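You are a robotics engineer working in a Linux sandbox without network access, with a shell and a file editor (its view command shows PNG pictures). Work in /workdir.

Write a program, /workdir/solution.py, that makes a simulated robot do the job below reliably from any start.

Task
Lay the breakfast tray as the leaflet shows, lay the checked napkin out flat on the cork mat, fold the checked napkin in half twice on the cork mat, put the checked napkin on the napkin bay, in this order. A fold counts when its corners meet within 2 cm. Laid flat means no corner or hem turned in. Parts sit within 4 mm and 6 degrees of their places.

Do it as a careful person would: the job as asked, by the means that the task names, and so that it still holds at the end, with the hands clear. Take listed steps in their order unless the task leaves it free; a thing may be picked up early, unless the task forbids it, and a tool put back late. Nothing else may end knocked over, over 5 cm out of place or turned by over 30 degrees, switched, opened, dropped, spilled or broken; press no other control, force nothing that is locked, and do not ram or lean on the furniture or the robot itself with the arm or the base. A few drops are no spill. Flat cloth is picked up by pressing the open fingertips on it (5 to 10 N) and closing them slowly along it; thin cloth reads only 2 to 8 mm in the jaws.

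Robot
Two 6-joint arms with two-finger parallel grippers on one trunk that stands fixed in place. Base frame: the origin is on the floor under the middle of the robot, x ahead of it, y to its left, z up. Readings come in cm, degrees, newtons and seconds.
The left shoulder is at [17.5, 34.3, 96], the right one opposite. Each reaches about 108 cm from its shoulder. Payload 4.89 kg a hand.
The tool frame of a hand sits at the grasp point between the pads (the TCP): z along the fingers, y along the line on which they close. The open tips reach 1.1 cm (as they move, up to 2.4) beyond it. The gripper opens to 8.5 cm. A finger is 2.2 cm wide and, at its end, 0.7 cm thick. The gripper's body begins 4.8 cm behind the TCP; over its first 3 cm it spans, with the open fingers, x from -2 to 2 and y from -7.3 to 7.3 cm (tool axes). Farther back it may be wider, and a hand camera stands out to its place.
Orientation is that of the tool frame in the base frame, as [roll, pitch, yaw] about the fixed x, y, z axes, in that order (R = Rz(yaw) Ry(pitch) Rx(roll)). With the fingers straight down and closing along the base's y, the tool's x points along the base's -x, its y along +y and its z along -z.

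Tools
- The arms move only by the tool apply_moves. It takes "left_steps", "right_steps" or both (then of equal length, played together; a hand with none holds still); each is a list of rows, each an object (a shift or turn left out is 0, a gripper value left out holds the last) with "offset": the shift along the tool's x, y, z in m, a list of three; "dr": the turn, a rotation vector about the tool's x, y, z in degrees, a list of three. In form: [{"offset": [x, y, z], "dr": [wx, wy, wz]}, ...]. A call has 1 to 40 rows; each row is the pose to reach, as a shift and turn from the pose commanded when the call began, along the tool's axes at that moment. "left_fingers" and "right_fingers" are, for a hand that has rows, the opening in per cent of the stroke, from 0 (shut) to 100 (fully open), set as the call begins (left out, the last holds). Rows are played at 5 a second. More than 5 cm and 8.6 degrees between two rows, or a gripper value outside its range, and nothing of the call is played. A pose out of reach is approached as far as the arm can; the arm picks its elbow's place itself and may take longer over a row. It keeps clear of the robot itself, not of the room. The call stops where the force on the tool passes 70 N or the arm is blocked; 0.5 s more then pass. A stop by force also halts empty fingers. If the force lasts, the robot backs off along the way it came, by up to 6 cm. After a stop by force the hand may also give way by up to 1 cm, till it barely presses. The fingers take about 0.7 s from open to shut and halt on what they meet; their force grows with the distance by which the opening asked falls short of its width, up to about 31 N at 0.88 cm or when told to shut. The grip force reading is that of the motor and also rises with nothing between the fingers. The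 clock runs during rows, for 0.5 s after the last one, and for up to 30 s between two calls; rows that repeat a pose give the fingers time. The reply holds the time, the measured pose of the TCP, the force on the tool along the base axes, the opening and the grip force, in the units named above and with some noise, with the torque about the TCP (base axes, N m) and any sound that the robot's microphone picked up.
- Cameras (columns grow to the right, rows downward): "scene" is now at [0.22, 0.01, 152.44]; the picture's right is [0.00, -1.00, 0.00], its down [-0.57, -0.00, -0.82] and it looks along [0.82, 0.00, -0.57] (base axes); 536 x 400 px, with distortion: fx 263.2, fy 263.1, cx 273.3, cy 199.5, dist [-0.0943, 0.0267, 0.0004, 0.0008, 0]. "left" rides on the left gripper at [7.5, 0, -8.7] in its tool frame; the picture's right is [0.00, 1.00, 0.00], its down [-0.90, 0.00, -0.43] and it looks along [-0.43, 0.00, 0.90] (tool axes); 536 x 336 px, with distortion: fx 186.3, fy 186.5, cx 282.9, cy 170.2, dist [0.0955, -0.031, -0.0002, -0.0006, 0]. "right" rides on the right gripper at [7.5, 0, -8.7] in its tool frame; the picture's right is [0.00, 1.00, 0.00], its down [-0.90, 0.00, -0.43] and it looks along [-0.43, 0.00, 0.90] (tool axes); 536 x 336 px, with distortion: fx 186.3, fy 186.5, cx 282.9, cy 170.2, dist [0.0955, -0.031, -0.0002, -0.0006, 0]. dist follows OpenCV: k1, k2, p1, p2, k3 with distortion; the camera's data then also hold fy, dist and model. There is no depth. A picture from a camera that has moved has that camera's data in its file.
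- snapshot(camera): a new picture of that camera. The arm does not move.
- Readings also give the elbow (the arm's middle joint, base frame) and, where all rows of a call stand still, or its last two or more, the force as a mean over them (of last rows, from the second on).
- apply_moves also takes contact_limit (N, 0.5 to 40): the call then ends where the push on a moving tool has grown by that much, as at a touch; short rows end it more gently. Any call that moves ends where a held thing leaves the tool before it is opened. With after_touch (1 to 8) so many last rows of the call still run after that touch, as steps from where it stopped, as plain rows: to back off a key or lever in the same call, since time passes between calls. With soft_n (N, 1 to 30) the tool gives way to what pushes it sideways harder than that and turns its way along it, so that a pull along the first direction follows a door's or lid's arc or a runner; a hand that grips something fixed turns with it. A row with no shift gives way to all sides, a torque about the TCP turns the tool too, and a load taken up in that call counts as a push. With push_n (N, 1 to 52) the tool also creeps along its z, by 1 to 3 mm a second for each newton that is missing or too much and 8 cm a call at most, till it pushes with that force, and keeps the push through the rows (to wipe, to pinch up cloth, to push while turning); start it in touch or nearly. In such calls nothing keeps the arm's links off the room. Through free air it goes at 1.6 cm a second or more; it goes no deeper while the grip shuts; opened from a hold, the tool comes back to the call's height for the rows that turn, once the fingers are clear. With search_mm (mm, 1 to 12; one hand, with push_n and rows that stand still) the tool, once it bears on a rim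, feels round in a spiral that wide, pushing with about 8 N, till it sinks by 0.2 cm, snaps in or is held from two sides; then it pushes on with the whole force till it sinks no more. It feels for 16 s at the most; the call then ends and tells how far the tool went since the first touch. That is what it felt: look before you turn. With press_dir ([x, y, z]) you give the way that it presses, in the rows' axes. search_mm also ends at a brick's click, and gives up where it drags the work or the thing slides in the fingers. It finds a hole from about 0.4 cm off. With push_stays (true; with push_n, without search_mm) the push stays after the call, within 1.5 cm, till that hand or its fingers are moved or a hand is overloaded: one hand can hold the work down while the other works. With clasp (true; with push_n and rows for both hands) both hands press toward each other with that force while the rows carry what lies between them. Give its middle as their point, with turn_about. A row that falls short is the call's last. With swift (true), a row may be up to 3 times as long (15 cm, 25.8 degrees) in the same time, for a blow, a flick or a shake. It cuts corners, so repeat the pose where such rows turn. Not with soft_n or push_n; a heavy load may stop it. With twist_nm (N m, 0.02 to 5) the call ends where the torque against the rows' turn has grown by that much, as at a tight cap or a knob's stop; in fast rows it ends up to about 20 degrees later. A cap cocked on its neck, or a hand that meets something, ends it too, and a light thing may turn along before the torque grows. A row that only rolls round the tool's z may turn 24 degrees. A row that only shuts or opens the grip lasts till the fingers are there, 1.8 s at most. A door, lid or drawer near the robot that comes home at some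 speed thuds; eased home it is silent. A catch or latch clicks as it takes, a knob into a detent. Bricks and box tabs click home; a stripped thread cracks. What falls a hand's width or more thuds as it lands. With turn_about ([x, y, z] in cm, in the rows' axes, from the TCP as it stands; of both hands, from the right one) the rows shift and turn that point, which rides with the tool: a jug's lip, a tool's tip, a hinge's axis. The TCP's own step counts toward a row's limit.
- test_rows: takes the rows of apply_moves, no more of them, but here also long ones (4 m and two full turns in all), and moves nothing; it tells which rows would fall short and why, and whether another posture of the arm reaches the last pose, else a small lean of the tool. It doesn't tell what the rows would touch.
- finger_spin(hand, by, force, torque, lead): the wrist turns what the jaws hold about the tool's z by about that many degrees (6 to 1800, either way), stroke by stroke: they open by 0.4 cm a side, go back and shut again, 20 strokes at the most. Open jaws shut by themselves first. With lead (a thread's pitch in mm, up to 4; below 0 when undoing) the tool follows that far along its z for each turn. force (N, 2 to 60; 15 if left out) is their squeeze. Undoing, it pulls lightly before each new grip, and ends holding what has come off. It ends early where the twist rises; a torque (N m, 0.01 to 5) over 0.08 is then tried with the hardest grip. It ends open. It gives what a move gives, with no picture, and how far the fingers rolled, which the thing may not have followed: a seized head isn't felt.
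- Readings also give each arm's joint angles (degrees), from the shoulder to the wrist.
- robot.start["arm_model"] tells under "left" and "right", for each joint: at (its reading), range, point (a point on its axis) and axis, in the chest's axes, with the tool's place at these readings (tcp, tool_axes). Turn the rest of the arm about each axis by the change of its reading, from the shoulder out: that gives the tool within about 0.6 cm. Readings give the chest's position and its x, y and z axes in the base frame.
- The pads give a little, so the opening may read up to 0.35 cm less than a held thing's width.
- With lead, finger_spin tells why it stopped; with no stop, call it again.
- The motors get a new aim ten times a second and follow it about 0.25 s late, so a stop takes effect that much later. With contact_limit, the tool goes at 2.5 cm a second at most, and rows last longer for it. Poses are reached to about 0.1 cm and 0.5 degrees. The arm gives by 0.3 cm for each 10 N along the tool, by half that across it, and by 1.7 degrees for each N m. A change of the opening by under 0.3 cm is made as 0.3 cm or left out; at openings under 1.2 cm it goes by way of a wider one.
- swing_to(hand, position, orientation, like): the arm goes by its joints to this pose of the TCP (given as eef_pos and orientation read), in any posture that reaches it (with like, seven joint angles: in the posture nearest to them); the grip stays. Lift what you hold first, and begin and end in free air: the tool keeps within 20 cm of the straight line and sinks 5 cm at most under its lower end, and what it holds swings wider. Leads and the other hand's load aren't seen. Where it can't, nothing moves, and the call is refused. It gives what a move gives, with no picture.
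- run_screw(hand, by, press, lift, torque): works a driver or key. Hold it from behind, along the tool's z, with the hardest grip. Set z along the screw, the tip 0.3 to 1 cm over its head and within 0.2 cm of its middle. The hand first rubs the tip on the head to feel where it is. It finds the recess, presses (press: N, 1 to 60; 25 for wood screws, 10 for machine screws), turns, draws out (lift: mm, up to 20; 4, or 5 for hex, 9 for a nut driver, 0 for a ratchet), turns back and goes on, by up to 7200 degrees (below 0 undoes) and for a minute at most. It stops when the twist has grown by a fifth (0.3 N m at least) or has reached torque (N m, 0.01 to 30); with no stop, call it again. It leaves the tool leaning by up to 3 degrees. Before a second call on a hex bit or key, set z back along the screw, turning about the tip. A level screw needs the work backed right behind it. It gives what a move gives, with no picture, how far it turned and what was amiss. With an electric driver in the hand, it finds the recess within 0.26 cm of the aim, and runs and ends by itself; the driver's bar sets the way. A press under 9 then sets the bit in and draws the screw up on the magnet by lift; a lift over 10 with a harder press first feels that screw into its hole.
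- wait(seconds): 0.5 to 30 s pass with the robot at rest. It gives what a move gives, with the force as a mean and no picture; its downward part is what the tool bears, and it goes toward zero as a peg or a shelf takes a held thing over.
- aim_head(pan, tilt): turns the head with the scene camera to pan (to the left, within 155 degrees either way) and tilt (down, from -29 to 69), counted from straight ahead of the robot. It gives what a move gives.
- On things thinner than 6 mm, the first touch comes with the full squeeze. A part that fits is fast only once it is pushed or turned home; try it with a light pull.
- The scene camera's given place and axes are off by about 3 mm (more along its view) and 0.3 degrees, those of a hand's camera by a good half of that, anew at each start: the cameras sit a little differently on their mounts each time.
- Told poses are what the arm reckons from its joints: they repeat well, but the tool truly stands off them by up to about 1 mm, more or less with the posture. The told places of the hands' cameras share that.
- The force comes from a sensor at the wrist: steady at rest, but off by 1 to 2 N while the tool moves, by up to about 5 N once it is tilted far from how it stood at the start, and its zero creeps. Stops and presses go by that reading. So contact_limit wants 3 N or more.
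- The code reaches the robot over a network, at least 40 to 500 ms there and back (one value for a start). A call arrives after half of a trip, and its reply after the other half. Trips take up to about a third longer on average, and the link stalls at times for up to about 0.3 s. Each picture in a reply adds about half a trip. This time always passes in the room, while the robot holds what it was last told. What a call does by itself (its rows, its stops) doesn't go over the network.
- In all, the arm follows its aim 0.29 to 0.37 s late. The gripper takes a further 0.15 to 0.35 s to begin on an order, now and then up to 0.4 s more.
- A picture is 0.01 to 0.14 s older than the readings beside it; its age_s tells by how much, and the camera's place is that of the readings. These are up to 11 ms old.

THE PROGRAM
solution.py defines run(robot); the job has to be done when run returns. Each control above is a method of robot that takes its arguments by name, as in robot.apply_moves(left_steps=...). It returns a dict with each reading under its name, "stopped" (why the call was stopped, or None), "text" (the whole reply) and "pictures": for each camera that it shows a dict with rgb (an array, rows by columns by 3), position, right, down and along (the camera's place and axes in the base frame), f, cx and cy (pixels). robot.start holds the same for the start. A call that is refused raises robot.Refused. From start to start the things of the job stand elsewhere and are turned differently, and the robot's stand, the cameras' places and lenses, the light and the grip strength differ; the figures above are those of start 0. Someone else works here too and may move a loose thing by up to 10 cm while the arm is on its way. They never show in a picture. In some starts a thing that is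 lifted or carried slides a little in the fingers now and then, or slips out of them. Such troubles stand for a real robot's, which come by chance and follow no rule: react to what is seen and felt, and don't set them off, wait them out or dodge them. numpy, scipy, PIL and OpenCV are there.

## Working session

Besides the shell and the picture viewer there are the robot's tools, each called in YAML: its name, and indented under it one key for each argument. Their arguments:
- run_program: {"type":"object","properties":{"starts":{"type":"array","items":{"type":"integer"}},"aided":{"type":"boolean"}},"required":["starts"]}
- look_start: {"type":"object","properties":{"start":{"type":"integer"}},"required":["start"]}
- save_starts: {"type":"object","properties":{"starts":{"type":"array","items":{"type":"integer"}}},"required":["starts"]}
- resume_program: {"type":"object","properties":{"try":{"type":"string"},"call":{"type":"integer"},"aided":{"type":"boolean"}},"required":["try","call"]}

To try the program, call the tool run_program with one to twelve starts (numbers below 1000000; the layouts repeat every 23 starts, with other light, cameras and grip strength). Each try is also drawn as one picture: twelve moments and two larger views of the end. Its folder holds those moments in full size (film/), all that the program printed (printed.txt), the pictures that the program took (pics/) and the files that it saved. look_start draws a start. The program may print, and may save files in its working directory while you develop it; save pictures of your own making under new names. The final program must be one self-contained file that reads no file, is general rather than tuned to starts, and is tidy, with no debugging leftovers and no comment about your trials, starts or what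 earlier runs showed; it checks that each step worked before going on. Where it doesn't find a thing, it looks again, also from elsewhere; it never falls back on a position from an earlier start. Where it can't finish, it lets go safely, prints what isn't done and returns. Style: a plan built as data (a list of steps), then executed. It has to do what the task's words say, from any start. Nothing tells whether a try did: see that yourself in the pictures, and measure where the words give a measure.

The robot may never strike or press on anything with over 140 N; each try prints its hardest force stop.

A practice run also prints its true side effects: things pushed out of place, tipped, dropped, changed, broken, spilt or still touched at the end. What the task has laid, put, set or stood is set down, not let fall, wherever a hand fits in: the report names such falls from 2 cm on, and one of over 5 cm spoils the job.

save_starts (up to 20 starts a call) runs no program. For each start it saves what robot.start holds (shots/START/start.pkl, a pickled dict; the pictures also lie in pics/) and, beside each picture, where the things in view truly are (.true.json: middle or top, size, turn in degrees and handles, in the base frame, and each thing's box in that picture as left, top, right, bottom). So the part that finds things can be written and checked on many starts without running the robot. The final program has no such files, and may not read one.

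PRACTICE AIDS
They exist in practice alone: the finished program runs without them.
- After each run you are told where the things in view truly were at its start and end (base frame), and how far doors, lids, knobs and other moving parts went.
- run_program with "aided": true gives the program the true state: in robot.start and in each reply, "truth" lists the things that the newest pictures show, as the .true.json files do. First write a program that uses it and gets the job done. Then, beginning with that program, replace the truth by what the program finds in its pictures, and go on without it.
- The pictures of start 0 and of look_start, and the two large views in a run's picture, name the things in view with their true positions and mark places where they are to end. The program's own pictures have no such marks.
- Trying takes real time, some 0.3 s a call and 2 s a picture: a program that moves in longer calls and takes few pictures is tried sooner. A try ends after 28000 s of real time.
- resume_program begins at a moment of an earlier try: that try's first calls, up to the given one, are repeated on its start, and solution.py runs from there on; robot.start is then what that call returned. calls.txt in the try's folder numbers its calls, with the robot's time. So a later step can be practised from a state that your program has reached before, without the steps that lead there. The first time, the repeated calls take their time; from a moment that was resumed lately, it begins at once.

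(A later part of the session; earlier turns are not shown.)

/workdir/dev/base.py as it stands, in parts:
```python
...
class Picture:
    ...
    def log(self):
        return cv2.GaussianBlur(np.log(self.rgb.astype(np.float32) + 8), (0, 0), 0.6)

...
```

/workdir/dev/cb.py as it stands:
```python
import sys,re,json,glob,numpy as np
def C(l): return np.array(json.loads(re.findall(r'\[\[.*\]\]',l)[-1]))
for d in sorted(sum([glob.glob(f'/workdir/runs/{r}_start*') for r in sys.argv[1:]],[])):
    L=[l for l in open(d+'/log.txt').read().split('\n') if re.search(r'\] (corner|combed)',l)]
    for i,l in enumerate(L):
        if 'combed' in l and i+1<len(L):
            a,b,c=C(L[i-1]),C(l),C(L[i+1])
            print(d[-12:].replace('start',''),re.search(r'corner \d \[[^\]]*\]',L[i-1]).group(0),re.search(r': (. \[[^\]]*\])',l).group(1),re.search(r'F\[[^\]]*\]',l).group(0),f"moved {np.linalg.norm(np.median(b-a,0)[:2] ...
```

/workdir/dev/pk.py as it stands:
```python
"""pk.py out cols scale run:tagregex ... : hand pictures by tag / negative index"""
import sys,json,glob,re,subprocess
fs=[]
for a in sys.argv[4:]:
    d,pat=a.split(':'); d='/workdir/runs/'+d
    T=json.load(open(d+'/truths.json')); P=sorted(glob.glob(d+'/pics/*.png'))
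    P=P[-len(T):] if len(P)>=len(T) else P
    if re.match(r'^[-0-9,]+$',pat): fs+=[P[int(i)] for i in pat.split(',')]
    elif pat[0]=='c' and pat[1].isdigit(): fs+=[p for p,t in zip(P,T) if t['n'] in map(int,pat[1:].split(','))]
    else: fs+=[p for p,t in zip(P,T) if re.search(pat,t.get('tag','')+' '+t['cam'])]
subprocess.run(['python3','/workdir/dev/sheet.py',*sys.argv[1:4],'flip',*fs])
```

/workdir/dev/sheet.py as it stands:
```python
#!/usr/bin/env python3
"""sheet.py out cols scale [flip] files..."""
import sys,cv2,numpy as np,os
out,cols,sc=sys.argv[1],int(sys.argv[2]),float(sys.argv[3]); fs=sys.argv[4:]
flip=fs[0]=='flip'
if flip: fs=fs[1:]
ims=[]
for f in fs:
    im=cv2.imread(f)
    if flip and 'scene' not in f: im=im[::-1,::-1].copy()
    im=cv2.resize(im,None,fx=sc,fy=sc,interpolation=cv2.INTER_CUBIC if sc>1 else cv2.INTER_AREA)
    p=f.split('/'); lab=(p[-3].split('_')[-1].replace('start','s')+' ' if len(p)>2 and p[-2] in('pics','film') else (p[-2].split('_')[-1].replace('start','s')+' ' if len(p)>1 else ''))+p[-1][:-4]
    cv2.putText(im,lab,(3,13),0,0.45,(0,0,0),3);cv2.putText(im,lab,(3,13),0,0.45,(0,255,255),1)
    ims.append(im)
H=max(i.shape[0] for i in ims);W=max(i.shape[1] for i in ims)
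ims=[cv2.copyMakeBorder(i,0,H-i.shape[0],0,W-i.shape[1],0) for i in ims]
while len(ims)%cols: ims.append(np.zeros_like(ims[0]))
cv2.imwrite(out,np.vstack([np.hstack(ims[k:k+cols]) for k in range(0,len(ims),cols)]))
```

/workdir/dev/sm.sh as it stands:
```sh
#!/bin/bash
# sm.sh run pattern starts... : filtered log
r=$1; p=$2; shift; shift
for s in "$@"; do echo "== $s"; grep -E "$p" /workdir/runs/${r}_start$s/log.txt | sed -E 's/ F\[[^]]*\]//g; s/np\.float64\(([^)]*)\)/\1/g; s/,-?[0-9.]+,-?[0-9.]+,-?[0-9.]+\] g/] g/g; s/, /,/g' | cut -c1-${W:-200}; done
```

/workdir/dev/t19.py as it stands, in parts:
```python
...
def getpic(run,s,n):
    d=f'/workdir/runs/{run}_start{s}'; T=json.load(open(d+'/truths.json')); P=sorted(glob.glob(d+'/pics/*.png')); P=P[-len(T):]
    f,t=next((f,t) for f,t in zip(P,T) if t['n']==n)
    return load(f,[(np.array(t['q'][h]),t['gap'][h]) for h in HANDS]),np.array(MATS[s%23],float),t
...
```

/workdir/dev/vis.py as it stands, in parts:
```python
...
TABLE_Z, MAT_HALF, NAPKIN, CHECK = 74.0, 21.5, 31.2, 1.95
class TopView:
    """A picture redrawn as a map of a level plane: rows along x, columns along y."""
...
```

```bash
cd /workdir/dev; W=150 ./sm.sh 052 'survey|corner|TROUBLE|laid|drawn [0-9]|DONE lay the (boiled|napkin)' 290 297
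```

```text
== 290
[222.5 c93] DONE lay the boiled egg on the tray:  [[73.4,-9.7,74.1],[84.7,-15.5,74.2],[92.5,-10.3,74.1],[70.7,-0.6,74.1]] 0.26
[240.4 c99] survey 246:  [[73.4,-9.7,74.1],[84.7,-15.5,74.2],[92.5,-10.3,74.1],[70.7,-0.6,74.1]] 0.26
[270.7 c112] drawn 362.01 36.26 R 0.93 0 0 27.52 [('W',[60.8,-9.8],0.67,36),('R',[63.6,-19.4],0.62,32),('P',[72.0,-6.4],0.61,28),('P',[64.5,-22.7],0.6
[294.5 c120] laid 27.9: l [95.9,4.7,77.8] g0.15/42.9 | r [95.9,-23.3,77.7] g0.12/42.8 [[81.8,15.9,74.1],[71.4,-12.8,74.6],[95.7,-23.6,75.2],[90.9,3.5,
[306.3 c126] survey 732:  [[81.8,15.9,74.1],[71.4,-12.8,74.5],[96.6,-24.2,75.4],[91.0,3.5,74.1]] 0.74
[335.4 c137] drawn 437.62 31.24 P 0.96 0 1 25.28 [('W',[66.6,-19.7],0.94,29),('P',[87.1,-6.0],0.64,18),('R',[85.4,-3.2],0.61,21),('P',[94.9,-25.1],0.4
[354.0 c142] drawn 580.07 37.47 P 0.96 0 0 28.44 [('P',[60.9,-5.8],0.79,38),('P',[62.4,-18.8],0.67,33),('P',[95.2,-26.1],0.44,4),('P',[98.5,-22.0],0.3
[377.6 c150] laid 29.0: l [96.2,4.5,78.0] g0.2/42.7 | r [95.8,-24.1,77.6] g0.2/42.9 [[97.3,3.1,79.1],[96.1,-23.8,76.2],[69.4,-16.3,74.6],[80.6,12.9,74
[392.1 c155] survey 827:  [[98.6,3.4,76.6],[97.0,-24.9,75.8],[69.4,-16.3,74.6],[80.6,12.9,74.1]] 0.84
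[427.6 c167] laid 27.2: l [96.2,4.7,78.1] g0.15/42.9 | r [95.9,-22.6,77.7] g0.12/43.2 [[66.9,6.9,74.1],[66.9,-23.6,74.8],[95.9,-22.7,76.0],[96.6,4.2,7
[438.6 c172] survey 963:  [[66.9,6.9,74.1],[66.9,-23.6,74.8],[97.2,-24.7,74.1],[97.1,5.0,74.8]] 0.99
[446.2 c175] corner 0 [1.21,0.49,0.27] [98.6  6.4]:  [[66.9,6.9,74.1],[66.9,-23.6,74.8],[97.2,-24.7,74.1],[97.1,5.0,74.8]] 0.99
[460.9 c182] corner 0 [0.68,0.39,0.24] [98.6  6.5]:  [[66.9,6.9,74.1],[66.9,-23.6,74.8],[97.2,-24.7,74.1],[98.0,5.9,75.2]] 0.99
[465.6 c184] corner 1 [0.1,0.27,0.23] [66.9  6.9]:  [[66.9,6.9,74.1],[66.9,-23.6,74.8],[97.2,-24.7,74.1],[98.0,5.9,75.2]] 0.99
[470.1 c186] corner 3 [0.94,0.32,0.42] [ 97.8 -25. ]:  [[66.9,6.9,74.1],[66.9,-23.6,74.8],[97.2,-24.7,74.1],[98.0,5.9,75.2]] 0.99
[484.8 c193] corner 3 [0.87,0.31,0.41] [ 97.8 -25. ]:  [[66.9,6.9,74.1],[66.9,-23.6,74.8],[97.3,-24.7,74.1],[98.0,5.9,75.2]] 0.99
[489.5 c195] corner 2 [1.36,0.3,0.42] [ 66.3 -24.8]:  [[66.9,6.9,74.1],[66.9,-23.6,74.8],[97.3,-24.7,74.1],[98.0,5.9,75.2]] 0.99
[504.4 c202] corner 2 [1.97,0.97,0.45] [ 63.5 -27.5]:  [[64.1,4.3,74.1],[64.5,-26.1,74.1],[94.7,-27.1,74.1],[95.0,3.4,75.2]] 0.98
[519.7 c209] corner 2 [2.02,0.97,0.46] [ 63.5 -27.6]:  [[64.1,4.3,74.1],[64.6,-26.1,74.1],[94.7,-27.1,74.1],[95.0,3.4,75.2]] 0.98
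[523.4 c211] survey 956:  [[64.1,4.3,74.1],[64.6,-26.1,74.1],[94.7,-27.1,74.1],[95.0,3.4,75.2]] 0.98
[559.5 c223] laid 24.7: l [95.9,3.7,77.8] g0.15/42.7 | r [96.0,-20.9,77.6] g0.2/38.3 [[96.7,2.7,75.7],[94.6,-21.7,76.1],[66.6,-24.2,74.3],[68.5,7.1,74
[571.6 c229] survey 960:  [[99.2,4.5,74.4],[95.9,-23.6,75.5],[66.6,-24.2,74.3],[68.5,7.1,74.1]] 0.98
[579.6 c232] corner 0 [0.68,0.39,0.26] [99.8  4.9]:  [[99.2,4.5,74.4],[95.9,-23.6,75.5],[66.6,-24.2,74.3],[68.5,7.1,74.1]] 0.98
[584.4 c234] corner 1 [0.32,0.19,0.37] [68.4  7.2]:  [[99.2,4.5,74.4],[95.9,-23.6,75.5],[66.6,-24.2,74.3],[68.5,7.1,74.1]] 0.98
[588.8 c236] corner 3 [2.73,0.56,1.73] [ 98.1 -26.2]:  [[99.2,4.5,74.4],[95.9,-23.6,75.5],[66.6,-24.2,74.3],[68.5,7.1,74.1]] 0.98
[604.5 c243] corner 3 [1.18,0.34,0.29] [ 98.3 -26.5]:  [[99.4,4.6,74.4],[97.6,-25.5,74.9],[66.7,-24.3,74.3],[68.4,6.9,74.1]] 1.0
[619.6 c250] corner 3 [1.71,1.4,0.29] [101.2 -29.5]:  [[102.1,1.6,74.4],[100.4,-28.6,74.9],[69.5,-27.5,74.3],[71.0,3.7,74.1]] 1.0
[623.1 c252] survey 946:  [[102.1,1.6,74.4],[100.4,-28.6,74.9],[69.5,-27.5,74.3],[71.0,3.7,74.1]] 1.0
[658.6 c264] laid 27.7: l [95.9,4.6,77.8] g0.15/43.0 | r [96.1,-22.6,77.8] g0.15/40.2 [[67.0,6.9,74.1],[67.1,-23.9,75.0],[96.1,-22.7,76.0],[96.5,3.9,7
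[670.7 c270] survey 964:  [[67.0,6.9,74.1],[67.1,-23.9,75.0],[97.6,-24.4,74.2],[97.2,5.0,74.9]] 0.97
[678.4 c273] corner 0 [1.42,0.46,0.2] [98.5  6.5]:  [[67.0,6.9,74.1],[67.1,-23.9,75.0],[97.6,-24.4,74.2],[97.2,5.0,74.9]] 0.97
[693.4 c280] corner 0 [0.64,0.51,0.19] [98.5  6.6]:  [[67.0,6.9,74.1],[67.1,-23.9,75.0],[97.6,-24.4,74.2],[98.1,6.0,74.9]] 0.98
[698.2 c282] corner 1 [0.47,0.17,0.2] [66.7  7.2]:  [[67.0,6.9,74.1],[67.1,-23.9,75.0],[97.6,-24.4,74.2],[98.1,6.0,74.9]] 0.98
[702.5 c284] corner 3 [0.95,0.37,0.48] [ 98.2 -24.8]:  [[67.0,6.9,74.1],[67.1,-23.9,75.0],[97.6,-24.4,74.2],[98.1,6.0,74.9]] 0.98
[717.3 c291] corner 3 [0.84,0.38,0.51] [ 98.2 -24.8]:  [[67.0,6.9,74.1],[67.1,-23.9,75.0],[97.7,-24.4,74.1],[98.1,6.0,74.9]] 0.98
[722.2 c293] corner 2 [1.06,0.21,0.4] [ 66.6 -24.7]:  [[67.0,6.9,74.1],[67.1,-23.9,75.0],[97.7,-24.4,74.1],[98.1,6.0,74.9]] 0.98
[722.2 c293] DONE lay the napkin out flat:  [[67.0,6.9,74.1],[67.1,-23.9,75.0],[97.7,-24.4,74.1],[98.1,6.0,74.9]] 0.98
[759.9 c307] laid: l [79.0,5.2,77.6] g0.2/32.6 | r [79.1,-21.2,77.8] g0.2/30.6 [[64.1,7.6,74.3],[64.4,-22.9,75.1],[64.1,-23.8,74.3],[63.7,7.5,74.1]] 0
[843.3 c341] laid: l [66.6,6.6,77.0] g0.2/42.8 | r [66.1,-5.3,77.0] g0.2/42.8 [[67.1,8.3,74.2],[67.4,7.4,76.5],[67.2,7.8,76.6],[67.5,8.5,75.0]] 0.26
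== 297
[195.0 c93] DONE lay the boiled egg on the tray:  [[77.8,-16.4,74.1],[83.7,-28.6,74.3],[79.5,-22.9,78.0],[79.0,-9.0,74.1]] 0.17
[211.2 c99] survey 172:  [[77.8,-16.4,74.1],[83.7,-28.6,74.3],[79.5,-22.9,78.0],[79.0,-9.0,74.1]] 0.17
[241.1 c112] drawn 401.91 31.21 W 0.82 0 0 25.27 [('W',[65.7,-21.5],0.89,31),('P',[69.2,-14.5],0.84,31),('W',[67.1,-31.5],0.77,28),('W',[96.9,-30.9],0
[273.1 c128] drawn 353.68 36.83 W 0.91 0 0 26.35 [('P',[64.5,-31.4],0.7,31),('P',[74.0,-15.7],0.69,27),('P',[60.5,-19.2],0.59,37),('P',[61.4,-26.0],0.
[304.1 c141] laid 28.7: l [95.6,-5.0,77.9] g0.28/36.6 | r [95.8,-33.8,77.6] g0.12/37.2 [[96.1,-33.4,75.2],[73.5,-20.8,74.1],[82.6,1.7,74.2],[88.6,-10.
[315.7 c147] survey 595:  [[96.2,-34.1,74.6],[73.5,-20.8,74.1],[82.4,1.9,74.1],[88.3,-10.3,74.8]] 0.6
[343.0 c158] drawn 588.3 37.66 P 0.98 1 1 23.48 [('W',[86.7,-9.9],0.82,23),('P',[69.1,-33.8],0.65,26),('W',[63.9,-29.4],0.53,31),('P',[62.0,-24.9],0.4
[362.7 c166] laid 21.2: l [95.6,-7.6,77.9] g0.19/36.6 | r [96.0,-29.3,77.9] g0.15/36.3 [[96.7,-10.6,76.7],[96.5,-28.7,75.4],[66.9,-31.7,74.4],[67.2,-4
[373.2 c172] survey 860:  [[97.2,-10.9,74.5],[97.6,-30.1,74.1],[66.9,-31.7,74.4],[67.3,-4.8,75.7]] 0.86
[409.9 c184] laid 25.8: l [95.7,-5.4,77.8] g0.19/15.8 | r [95.8,-31.8,77.6] g0.15/36.6 [[69.5,-1.5,74.4],[68.7,-31.3,75.4],[96.3,-31.2,75.1],[96.4,-6.
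[420.4 c190] survey 923:  [[69.4,-1.6,74.4],[68.7,-31.3,75.4],[97.9,-33.0,75.0],[99.3,-7.2,74.1]] 0.93
[455.9 c202] laid 27.6: l [95.7,-4.9,77.9] g0.15/6.3 | r [95.8,-32.9,77.6] g0.19/36.3 [[95.9,-5.3,76.3],[95.8,-32.9,76.7],[67.0,-34.6,74.1],[68.2,-3.9
[466.4 c208] survey 972:  [[98.7,-5.1,75.6],[97.2,-34.3,74.8],[67.0,-34.6,74.1],[68.2,-3.9,74.7]] 0.97
[473.9 c211] corner 0 [0.89,0.47,0.25] [99.8 -4.6]:  [[98.7,-5.1,75.6],[97.2,-34.3,74.8],[67.0,-34.6,74.1],[68.2,-3.9,74.7]] 0.97
[498.7 c220] corner 0 [0.54,0.45,0.26] [99.8 -4.6]:  [[99.2,-5.0,74.9],[97.2,-34.3,74.8],[67.0,-34.6,74.1],[68.2,-3.9,74.7]] 0.97
[502.9 c222] corner 1 [0.64,0.19,0.38] [68.  -3.4]:  [[99.2,-5.0,74.9],[97.2,-34.3,74.8],[67.0,-34.6,74.1],[68.2,-3.9,74.7]] 0.97
[506.6 c224] corner 3 [2.06,0.33,0.81] [ 98.1 -36.4]:  [[99.2,-5.0,74.9],[97.2,-34.3,74.8],[67.0,-34.6,74.1],[68.2,-3.9,74.7]] 0.97
[521.2 c231] corner 3 [1.2,0.38,0.4] [ 98.2 -36.5]:  [[99.2,-5.0,74.8],[98.0,-35.2,74.1],[67.1,-34.7,74.1],[68.2,-4.0,74.7]] 0.98
[533.7 c238] corner 3 [1.29,0.33,0.42] [ 98.7 -37. ]:  [[99.6,-5.2,74.6],[98.5,-35.5,74.2],[67.6,-35.3,74.1],[68.4,-4.7,74.7]] 0.99
[536.8 c240] survey 980:  [[99.6,-5.2,74.6],[98.5,-35.5,74.2],[67.6,-35.3,74.1],[68.4,-4.7,74.7]] 0.99
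[573.5 c252] laid 27.5: l [95.8,-5.0,78.1] g0.15/36.8 | r [96.0,-32.8,77.8] g0.15/36.7 [[67.4,-4.0,74.1],[69.3,-34.7,75.3],[96.3,-32.4,75.6],[96.3,-5.
[584.2 c258] survey 958:  [[67.4,-4.0,74.1],[69.2,-34.7,75.2],[98.8,-33.1,75.2],[96.9,-5.0,75.2]] 0.97
[591.0 c261] corner 0 [1.26,0.46,0.23] [99.  -3.4]:  [[67.4,-4.0,74.1],[69.2,-34.7,75.2],[98.8,-33.1,75.2],[96.9,-5.0,75.2]] 0.97
[603.7 c268] corner 0 [0.82,0.44,0.23] [99.  -3.4]:  [[67.4,-4.0,74.1],[69.2,-34.7,75.2],[98.8,-33.1,75.2],[98.2,-4.1,75.0]] 0.97
[608.0 c270] corner 1 [0.31,0.15,0.35] [67.3 -4. ]:  [[67.4,-4.0,74.1],[69.2,-34.7,75.2],[98.8,-33.1,75.2],[98.2,-4.1,75.0]] 0.97
[612.0 c272] corner 3 [1.55,0.71,0.74] [ 99.5 -35.4]:  [[67.4,-4.0,74.1],[69.2,-34.7,75.2],[98.8,-33.1,75.2],[98.2,-4.1,75.0]] 0.97
[625.4 c279] corner 3 [0.97,0.54,0.63] [ 99.6 -35.4]:  [[67.4,-4.0,74.1],[69.2,-34.7,75.2],[99.3,-34.1,74.9],[98.2,-4.1,75.0]] 0.97
[629.4 c281] corner 2 [1.22,0.43,0.31] [ 68.3 -35.4]:  [[67.4,-4.0,74.1],[69.2,-34.7,75.2],[99.3,-34.1,74.9],[98.2,-4.1,75.0]] 0.97
[642.7 c288] corner 2 [0.98,0.28,0.33] [ 68.  -35.5]:  [[67.4,-4.0,74.1],[68.8,-35.0,75.0],[99.3,-34.1,74.9],[98.2,-4.1,75.0]] 0.98
[642.7 c288] DONE lay the napkin out flat:  [[67.4,-4.0,74.1],[68.8,-35.0,75.0],[99.3,-34.1,74.9],[98.2,-4.1,75.0]] 0.98
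[673.8 c302] laid: l [79.0,0.5,77.8] g0.15/36.7 | r [78.9,-26.0,77.7] g0.19/25.1 [[64.1,3.1,74.1],[64.5,-27.8,75.3],[64.1,-28.5,74.1],[64.2,2.9,74.1]]
[754.8 c338] laid: l [65.9,1.0,76.8] g0.19/36.7 | r [65.7,-11.1,76.9] g0.19/37.1 [[66.6,3.1,74.1],[67.1,2.1,76.0],[66.6,2.2,76.3],[67.1,2.9,75.1]] 0.2
```

```bash
cd /workdir/dev; python3 pk.py /tmp/a.png 3 1.0 052_start291:c230 052_start291:c237 052_start291:c310 052_start291:c317 052_start291:c329 052_start291:c332 052_start290:c195 052_start290:c202 052_start290:c243; python3 cb.py 052 | cut -c1-170; cat t19.py | head -30
```

```text
052_288 corner 0 [1.17, 0.41, 0.2] l [99.6,0.8,77.0,-47.7,29.2,-13.0] F[-0.1,-0.6,-0.6] moved 0.0 0.0 corner 0 [0.47, 0.42, 0.25]
052_288 corner 1 [2.03, 0.24, 0.43] r [68.4,1.8,76.7,42.1,-0.1,0.3] F[0.2,0.4,-0.4] moved 0.0 0.0 corner 1 [1.35, 0.25, 0.45]
052_288 corner 1 [1.35, 0.25, 0.45] r [68.4,1.7,76.7,42.4,0.4,0.1] F[0.5,-0.2,-0.5] moved 0.0 0.0 corner 1 [1.15, 0.26, 0.43]
052_288 corner 1 [1.15, 0.26, 0.43] r [68.4,1.8,76.7,42.5,-0.4,-0.2] F[0.1,0.2,-0.6] moved 0.0 0.0 corner 1 [1.23, 0.24, 0.41]
052_288 corner 3 [1.55, 0.44, 0.29] r [98.4,-30.5,76.7,43.1,7.4,-2.9] F[0.1,0.4,-0.7] moved 2.3 0.0 corner 3 [0.79, 0.35, 0.23]
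052_289 corner 0 [1.94, 0.39, 0.33] l [98.8,10.3,77.0,-46.9,18.9,-6.5] F[-0.1,0.0,0.0] moved 1.6 4.1 corner 0 [0.5, 0.49, 0.2]
052_289 corner 3 [0.91, 0.38, 0.45] r [102.2,-16.7,77.1,43.8,22.9,6.4] F[0.4,0.2,0.4] moved 0.0 0.0 corner 3 [0.92, 0.36, 0.49]
052_290 corner 0 [1.21, 0.49, 0.27] l [98.4,6.2,77.0,-46.4,15.1,-18.8] F[-1.1,-0.5,-2.3] moved 0.0 0.0 corner 0 [0.68, 0.39, 0.24]
052_290 corner 3 [0.94, 0.32, 0.42] r [97.8,-24.8,76.8,44.1,7.5,-2.4] F[-0.8,0.7,-0.5] moved 0.0 0.0 corner 3 [0.87, 0.31, 0.41]
052_290 corner 2 [1.36, 0.3, 0.42] r [66.4,-24.6,76.7,-46.1,-0.1,0.0] F[-0.3,0.5,0.0] moved 3.7 0.0 corner 2 [1.97, 0.97, 0.45]
052_290 corner 2 [1.97, 0.97, 0.45] r [63.6,-27.2,76.8,-46.2,0.4,0.2] F[0.0,0.1,-0.6] moved 0.0 0.0 corner 2 [2.02, 0.97, 0.46]
052_290 corner 3 [2.73, 0.56, 1.73] r [98.1,-25.9,76.8,42.3,7.4,-3.2] F[-1.1,0.5,0.1] moved 0.2 0.0 corner 3 [1.18, 0.34, 0.29]
052_290 corner 3 [1.18, 0.34, 0.29] r [98.4,-26.1,76.8,42.6,7.6,1.7] F[-0.4,0.2,-0.3] moved 3.4 0.8 corner 3 [1.71, 1.4, 0.29]
052_290 corner 0 [1.42, 0.46, 0.2] l [98.3,6.2,76.9,-46.0,14.9,-18.6] F[-1.3,-0.6,-2.5] moved 0.0 0.0 corner 0 [0.64, 0.51, 0.19]
052_290 corner 3 [0.95, 0.37, 0.48] r [98.3,-24.4,76.8,44.2,7.6,1.5] F[-1.2,0.7,0.0] moved 0.0 0.0 corner 3 [0.84, 0.38, 0.51]
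052_291 corner 0 [1.61, 0.44, 0.43] l [102.8,1.5,76.9,134.8,44.2,-18.9] F[-0.9,-0.8,-2.2] moved 0.0 0.0 corner 0 [1.08, 0.38, 0.47]
052_291 corner 1 [1.99, 0.42, 0.97] l [72.5,0.4,76.8,45.3,-0.0,0.0] F[0.1,-0.5,0.1] moved 2.1 2.3 corner 1 [1.29, 0.37, 0.37]
052_291 corner 1 [1.29, 0.37, 0.37] r [69.1,3.5,76.8,44.7,0.4,0.4] F[0.3,-0.3,0.0] moved 2.2 1.8 corner 1 [0.42, 0.27, 1.35]
052_291 corner 0 [1.86, 0.48, 0.51] l [102.9,1.6,76.8,136.0,44.0,-18.0] F[-1.0,-0.8,-2.1] moved 0.0 0.0 corner 0 [1.47, 0.44, 0.46]
052_291 corner 0 [1.47, 0.44, 0.46] l [103.0,1.7,76.9,135.8,44.5,-18.6] F[-1.3,-0.6,-1.6] moved 0.0 0.0 corner 0 [1.46, 0.41, 0.47]
052_291 corner 1 [1.77, 0.42, 0.63] l [73.0,0.3,76.6,44.9,0.3,-0.4] F[0.4,-0.4,0.0] moved 3.5 1.4 corner 1 [1.73, 0.41, 0.23]
052_291 corner 1 [1.73, 0.41, 0.23] r [69.0,3.8,76.7,44.7,0.0,0.3] F[0.2,0.4,-0.8] moved 3.7 1.3 corner 1 [0.88, 0.34, 1.79]
052_292 corner 0 [1.2, 0.33, 0.4] l [97.6,5.2,76.9,-45.6,14.7,-18.8] F[-1.4,0.3,0.7] moved 0.7 0.0 corner 0 [0.71, 0.27, 0.31]
052_292 corner 2 [1.31, 0.33, 0.28] r [66.2,-25.7,76.8,-45.2,0.1,0.4] F[-0.6,0.3,1.5] moved 0.0 0.0 corner 2 [0.97, 0.34, 0.28]
052_293 corner 0 [0.98, 0.56, 0.41] l [98.8,6.0,77.0,-46.8,22.4,-8.7] F[-0.2,1.1,-0.3] moved 0.0 0.0 corner 0 [0.99, 0.5, 0.41]
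052_293 corner 3 [1.91, 0.24, 0.51] r [98.1,-25.0,76.8,44.1,7.4,-2.4] F[-0.3,0.0,0.3] moved 0.0 0.0 corner 3 [1.28, 0.24, 0.49]
052_293 corner 3 [1.28, 0.24, 0.49] r [98.0,-25.1,76.7,44.3,7.6,-2.8] F[-0.9,0.4,0.0] moved 0.5 0.0 corner 3 [1.27, 0.19, 0.46]
052_293 corner 0 [1.69, 0.37, 0.43] l [98.9,5.8,77.1,-47.5,22.5,-8.9] F[-0.2,0.3,0.4] moved 1.5 0.9 corner 0 [0.62, 0.26, 0.26]
052_293 corner 3 [1.0, 0.11, 0.33] r [100.3,-23.4,76.8,43.9,14.8,-5.1] F[-1.1,0.0,0.5] moved 0.0 0.0 corner 3 [0.77, 0.13, 0.26]
052_294 corner 0 [1.14, 0.43, 0.35] l [97.7,15.5,76.9,-42.7,11.6,-3.3] F[-0.4,0.0,-0.4] moved 0.0 0.0 corner 0 [0.9, 0.43, 0.28]
052_294 corner 3 [1.0, 0.24, 0.58] r [99.4,-15.0,77.0,48.6,15.5,4.2] F[-0.3,-0.6,0.6] moved 0.0 0.0 corner 3 [0.95, 0.22, 0.52]
052_295 corner 0 [1.33, 0.38, 0.38] r [98.4,-4.5,76.9,-44.9,22.5,9.4] F[-0.6,0.0,-0.5] moved 0.0 0.0 corner 0 [1.06, 0.47, 0.36]
052_295 corner 3 [1.03, 0.16, 0.38] r [98.2,-35.1,76.8,43.8,7.3,-3.7] F[-0.4,0.4,-0.3] moved 0.0 0.0 corner 3 [0.86, 0.17, 0.3]
052_296 corner 0 [1.16, 0.51, 0.29] l [98.7,5.3,77.0,-47.5,22.1,-8.6] F[-1.3,-0.8,-0.3] moved 0.0 0.0 corner 0 [0.89, 0.51, 0.34]
052_296 corner 3 [1.87, 0.4, 0.65] r [98.1,-25.5,76.8,43.0,7.4,-2.9] F[-0.7,0.3,0.8] moved 0.0 0.0 corner 3 [1.19, 0.39, 0.61]
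052_296 corner 3 [1.19, 0.39, 0.61] r [98.1,-25.5,76.8,43.4,7.7,-2.8] F[-0.7,0.6,0.2] moved 0.0 0.0 corner 3 [1.08, 0.42, 0.6]
052_297 corner 0 [0.89, 0.47, 0.25] r [99.6,-5.4,77.0,-47.3,25.8,10.6] F[0.3,-0.1,0.1] moved 0.0 0.0 corner 0 [0.54, 0.45, 0.26]
052_297 corner 3 [2.06, 0.33, 0.81] r [97.9,-36.2,76.7,43.2,3.8,-1.8] F[1.0,1.0,0.3] moved 0.1 0.0 corner 3 [1.2, 0.38, 0.4]
052_297 corner 3 [1.2, 0.38, 0.4] r [98.1,-36.2,76.7,42.9,4.0,0.6] F[0.6,1.1,0.1] moved 0.8 0.0 corner 3 [1.29, 0.33, 0.42]
052_297 corner 0 [1.26, 0.46, 0.23] l [98.6,-3.2,77.0,-45.4,32.4,-15.8] F[0.5,1.7,0.4] moved 0.0 0.0 corner 0 [0.82, 0.44, 0.23]
052_297 corner 3 [1.55, 0.71, 0.74] r [99.6,-35.0,76.8,46.4,7.8,0.4] F[1.2,1.1,0.0] moved 0.0 0.0 corner 3 [0.97, 0.54, 0.63]
052_297 corner 2 [1.22, 0.43, 0.31] r [68.5,-35.3,76.8,-42.0,0.1,0.2] F[1.2,1.3,0.5] moved 0.0 0.0 corner 2 [0.98, 0.28, 0.33]
052_298 corner 0 [1.22, 0.39, 0.4] l [97.8,10.2,77.0,-42.6,15.1,-4.9] F[-1.3,0.0,-0.4] moved 0.0 0.0 corner 0 [0.71, 0.4, 0.36]
052_298 corner 3 [1.07, 0.17, 0.32] r [99.0,-20.3,76.8,48.0,11.8,2.6] F[0.5,0.3,0.0] moved 0.0 0.0 corner 3 [0.48, 0.17, 0.3]
052_299 corner 0 [1.37, 0.36, 0.37] l [98.4,5.6,77.0,-47.7,22.3,-8.8] F[1.0,-0.8,0.7] moved 1.3 1.8 corner 0 [0.48, 0.34, 0.26]
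import os
os.environ['MODS']='base vis see table cloth'
exec(open('/workdir/dev/ut.py').read())
MATS=[[85, -7], [85, -12], [85, -7], [85, -17], [85, -12], [85, -7], [90, -12], [85, -17], [85, -12], [85, -7], [85, -7], [85, -12], [85, -12], [85, -2], [85, -7], [90, -12], [85, -7], [85, -7], [85, 3], [85, -17], [85, -7], [85, -17], [85, -2]]
def getpic(run,s,n):
    d=f'/workdir/runs/{run}_start{s}'; T=json.load(open(d+'/truths.json')); P=sorted(glob.glob(d+'/pics/*.png')); P=P[-len(T):]
    f,t=next((f,t) for f,t in zip(P,T) if t['n']==n)
    return load(f,[(np.array(t['q'][h]),t['gap'][h]) for h in HANDS]),np.array(MATS[s%23],float),t
if __name__=='__main__' and len(sys.argv)==1:
  ims=[]
  for s,n,tip,ang in ((267,380,[100.03,4.88],-138),(265,None,None,None),(267,297,[99.48,5.43],-137)):
    if n is None: continue
    pic,mat,t=getpic('050',s,n); tip=np.array(tip); inward=unit(ang)
    v=ClothView(pic,mat,tip+5*inward,14,0.08)
    print([(round(float(f[0]),2),f[1].round(1)) for f in v.flaws(tip,inward)])
    c=[x for x in t['truth'] if x['name']=='checked napkin'][0]['own_corners']
    ims.append(cv2.resize(draw(v,(),c),None,fx=2,fy=2))
  save('/tmp/a.png',tile(ims,2))
```

View /tmp/a.png

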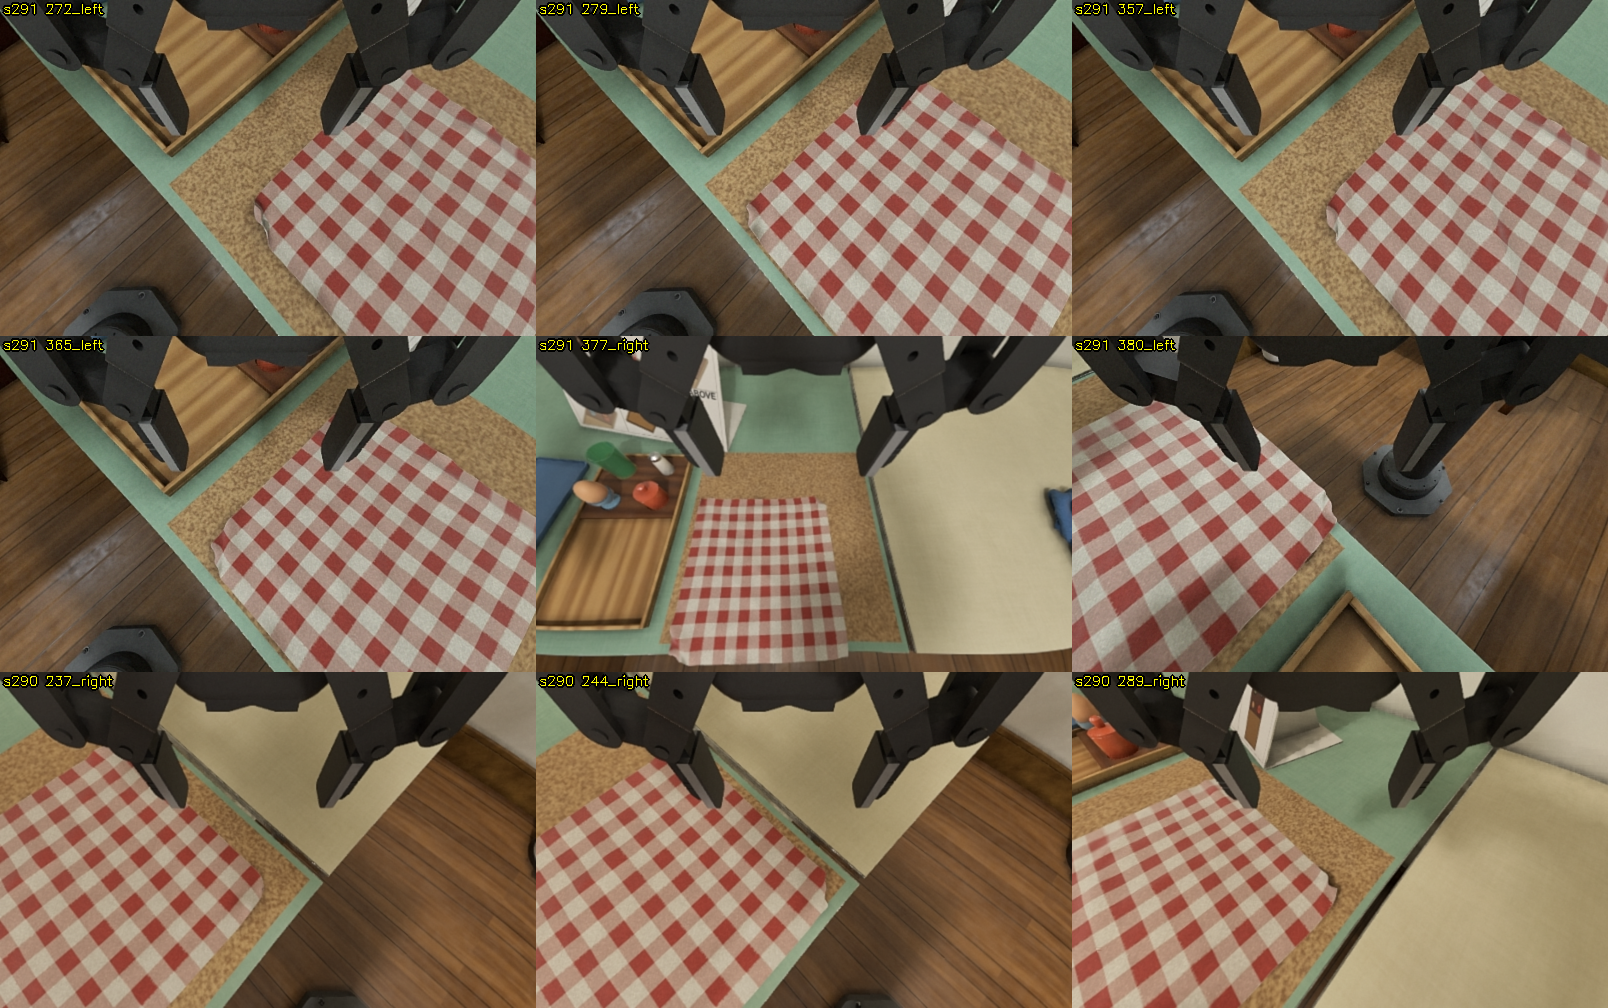

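```bash
cd /workdir/dev; cat ut.py | head -30; cat x1.py; cat > t22.py <<'E'
import sys; sys.argv.append('x')
exec(open('/workdir/dev/t19.py').read())
import re
rows=[]
for s in range(288,300):
    L=open(f'/workdir/runs/052_start{s}/log.txt').read()
    for n,tag in sorted(set(re.findall(r'c(\d+)\] (aim|corner|survey|SEE)',L))):
        try: pic,mat,t=getpic('052',s,int(n))
        except StopIteration: continue
        w=TopView(pic,mat,MAT_HALF-0.5,res=0.2); y=w.yellow[w.seen]
        def ref(p,d):
            c=y>np.percentile(y,p)-d; return np.median(y[c]),np.median(w.red[w.seen][c]),c.mean()
        a=ref(94,0.17); b=ref(99.3,0.2)
        rows.append((s,int(n),tag,t['cam'],*a,*b,np.percentile(y,99.3)-np.percentile(y,94)))
d=np.array([r[7]-r[4] for r in rows]); dr=np.array([r[8]-r[5] for r in rows])
print(len(rows),np.percentile(d,[0,1,10,50,90,99,100]).round(3),np.percentile(dr,[0,1,10,50,90,99,100]).round(3))
for r in rows:
    if abs(r[7]-r[4])>0.015 or r[6]<0.1: print(r[:4],np.round(r[4:],2))
E
python3 t22.py
```

```text
import sys,json,pickle,glob,os
sys.path.insert(0,'/workdir/dev')
for _m in os.environ.get('MODS','base vis see').split(): exec(compile(open(f'/workdir/dev/{_m}.py').read(),_m,'exec'))
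def load(f,hands=()):
    f=f[:-4] if f.endswith('.png') else f
    d=json.load(open(f+'.json')); d['rgb']=cv2.imread(f+'.png')[:,:,::-1].copy()
    return Picture(d,hands)
def truth(s):
    T={}
    for c in ['scene','left','right']:
        for t in json.load(open(f'/workdir/shots/{s%23}/pics/000_{c}.true.json'))['things']: T[t['name']]=t
    return T
def ortho(p,x0,x1,y0,y1,z,res):
    xs=np.arange(x1,x0,-res);ys=np.arange(y1,y0,-res)
    X,Y=np.meshgrid(xs,ys,indexing='ij')
    px=p.project(np.stack([X,Y,np.full_like(X,z)],-1)).astype(np.float32)
    return cv2.remap(p.rgb,px[...,0],px[...,1],cv2.INTER_CUBIC)
def save(f,im): cv2.imwrite(f,im[:,:,::-1] if im.ndim==3 else im)
def tile(ims,cols):
    H=max(i.shape[0] for i in ims);W=max(i.shape[1] for i in ims)
    ims=[cv2.copyMakeBorder(i,0,H-i.shape[0],0,W-i.shape[1],0) for i in ims]
    while len(ims)%cols: ims.append(np.zeros_like(ims[0]))
    return np.vstack([np.hstack(ims[k:k+cols]) for k in range(0,len(ims),cols)])
def label(im,t):
    im=np.ascontiguousarray(im)
    cv2.putText(im,str(t),(3,14),0,0.5,(0,0,0),3);cv2.putText(im,str(t),(3,14),0,0.5,(255,255,0),1);return im

def runpics(d,cams=('left','right')):
    """pictures of a run with their logged truth"""
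    fs=[f for f in sorted(glob.glob(d+'/pics/*.png')) if '/000_' not in f]

# experiment: spread + first fold, several times
def run(robot):
    body, table = Body(robot), Table()
    w = {kind: kind(body, table) for kind in (TrayWork, Spreading, Folding)}
    dev_setup(body, table, w)
    global CAP; CAP=480
    try:
        w[TrayWork].find_boards(); w[Folding].feel_edge()
        for k in range(3):
            if attempt("spread", w[Spreading].spread): break
            rep("DONE lay the napkin out flat", [])
            if attempt("fold", w[Folding].fold_once): w[Folding].set_free(); continue
            attempt("see", w[Folding].see_as, STRIP, table.napkin); rep("STRIP", [])
            table.napkin=None
    except Cut: print('cut')
301 [-0.    -0.    -0.    -0.     0.     0.259  0.265] [-0.001 -0.    -0.    -0.     0.     0.042  0.043]
(290, 209, 'corner', 'right') [0.42 0.26 0.1  0.42 0.26 0.1  0.03]
(291, 252, 'aim', 'left') [0.36 0.2  0.1  0.36 0.2  0.09 0.05]
(291, 332, 'aim', 'left') [0.09 0.16 1.   0.35 0.2  0.06 0.22]
(291, 339, 'aim', 'left') [0.09 0.16 1.   0.35 0.2  0.06 0.22]
(291, 346, 'aim', 'left') [0.09 0.16 1.   0.35 0.2  0.06 0.22]
(291, 353, 'aim', 'left') [0.09 0.16 1.   0.35 0.2  0.05 0.22]
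(291, 360, 'aim', 'left') [0.09 0.16 1.   0.35 0.2  0.05 0.22]
(291, 367, 'aim', 'left') [0.09 0.16 1.   0.34 0.2  0.05 0.22]
```

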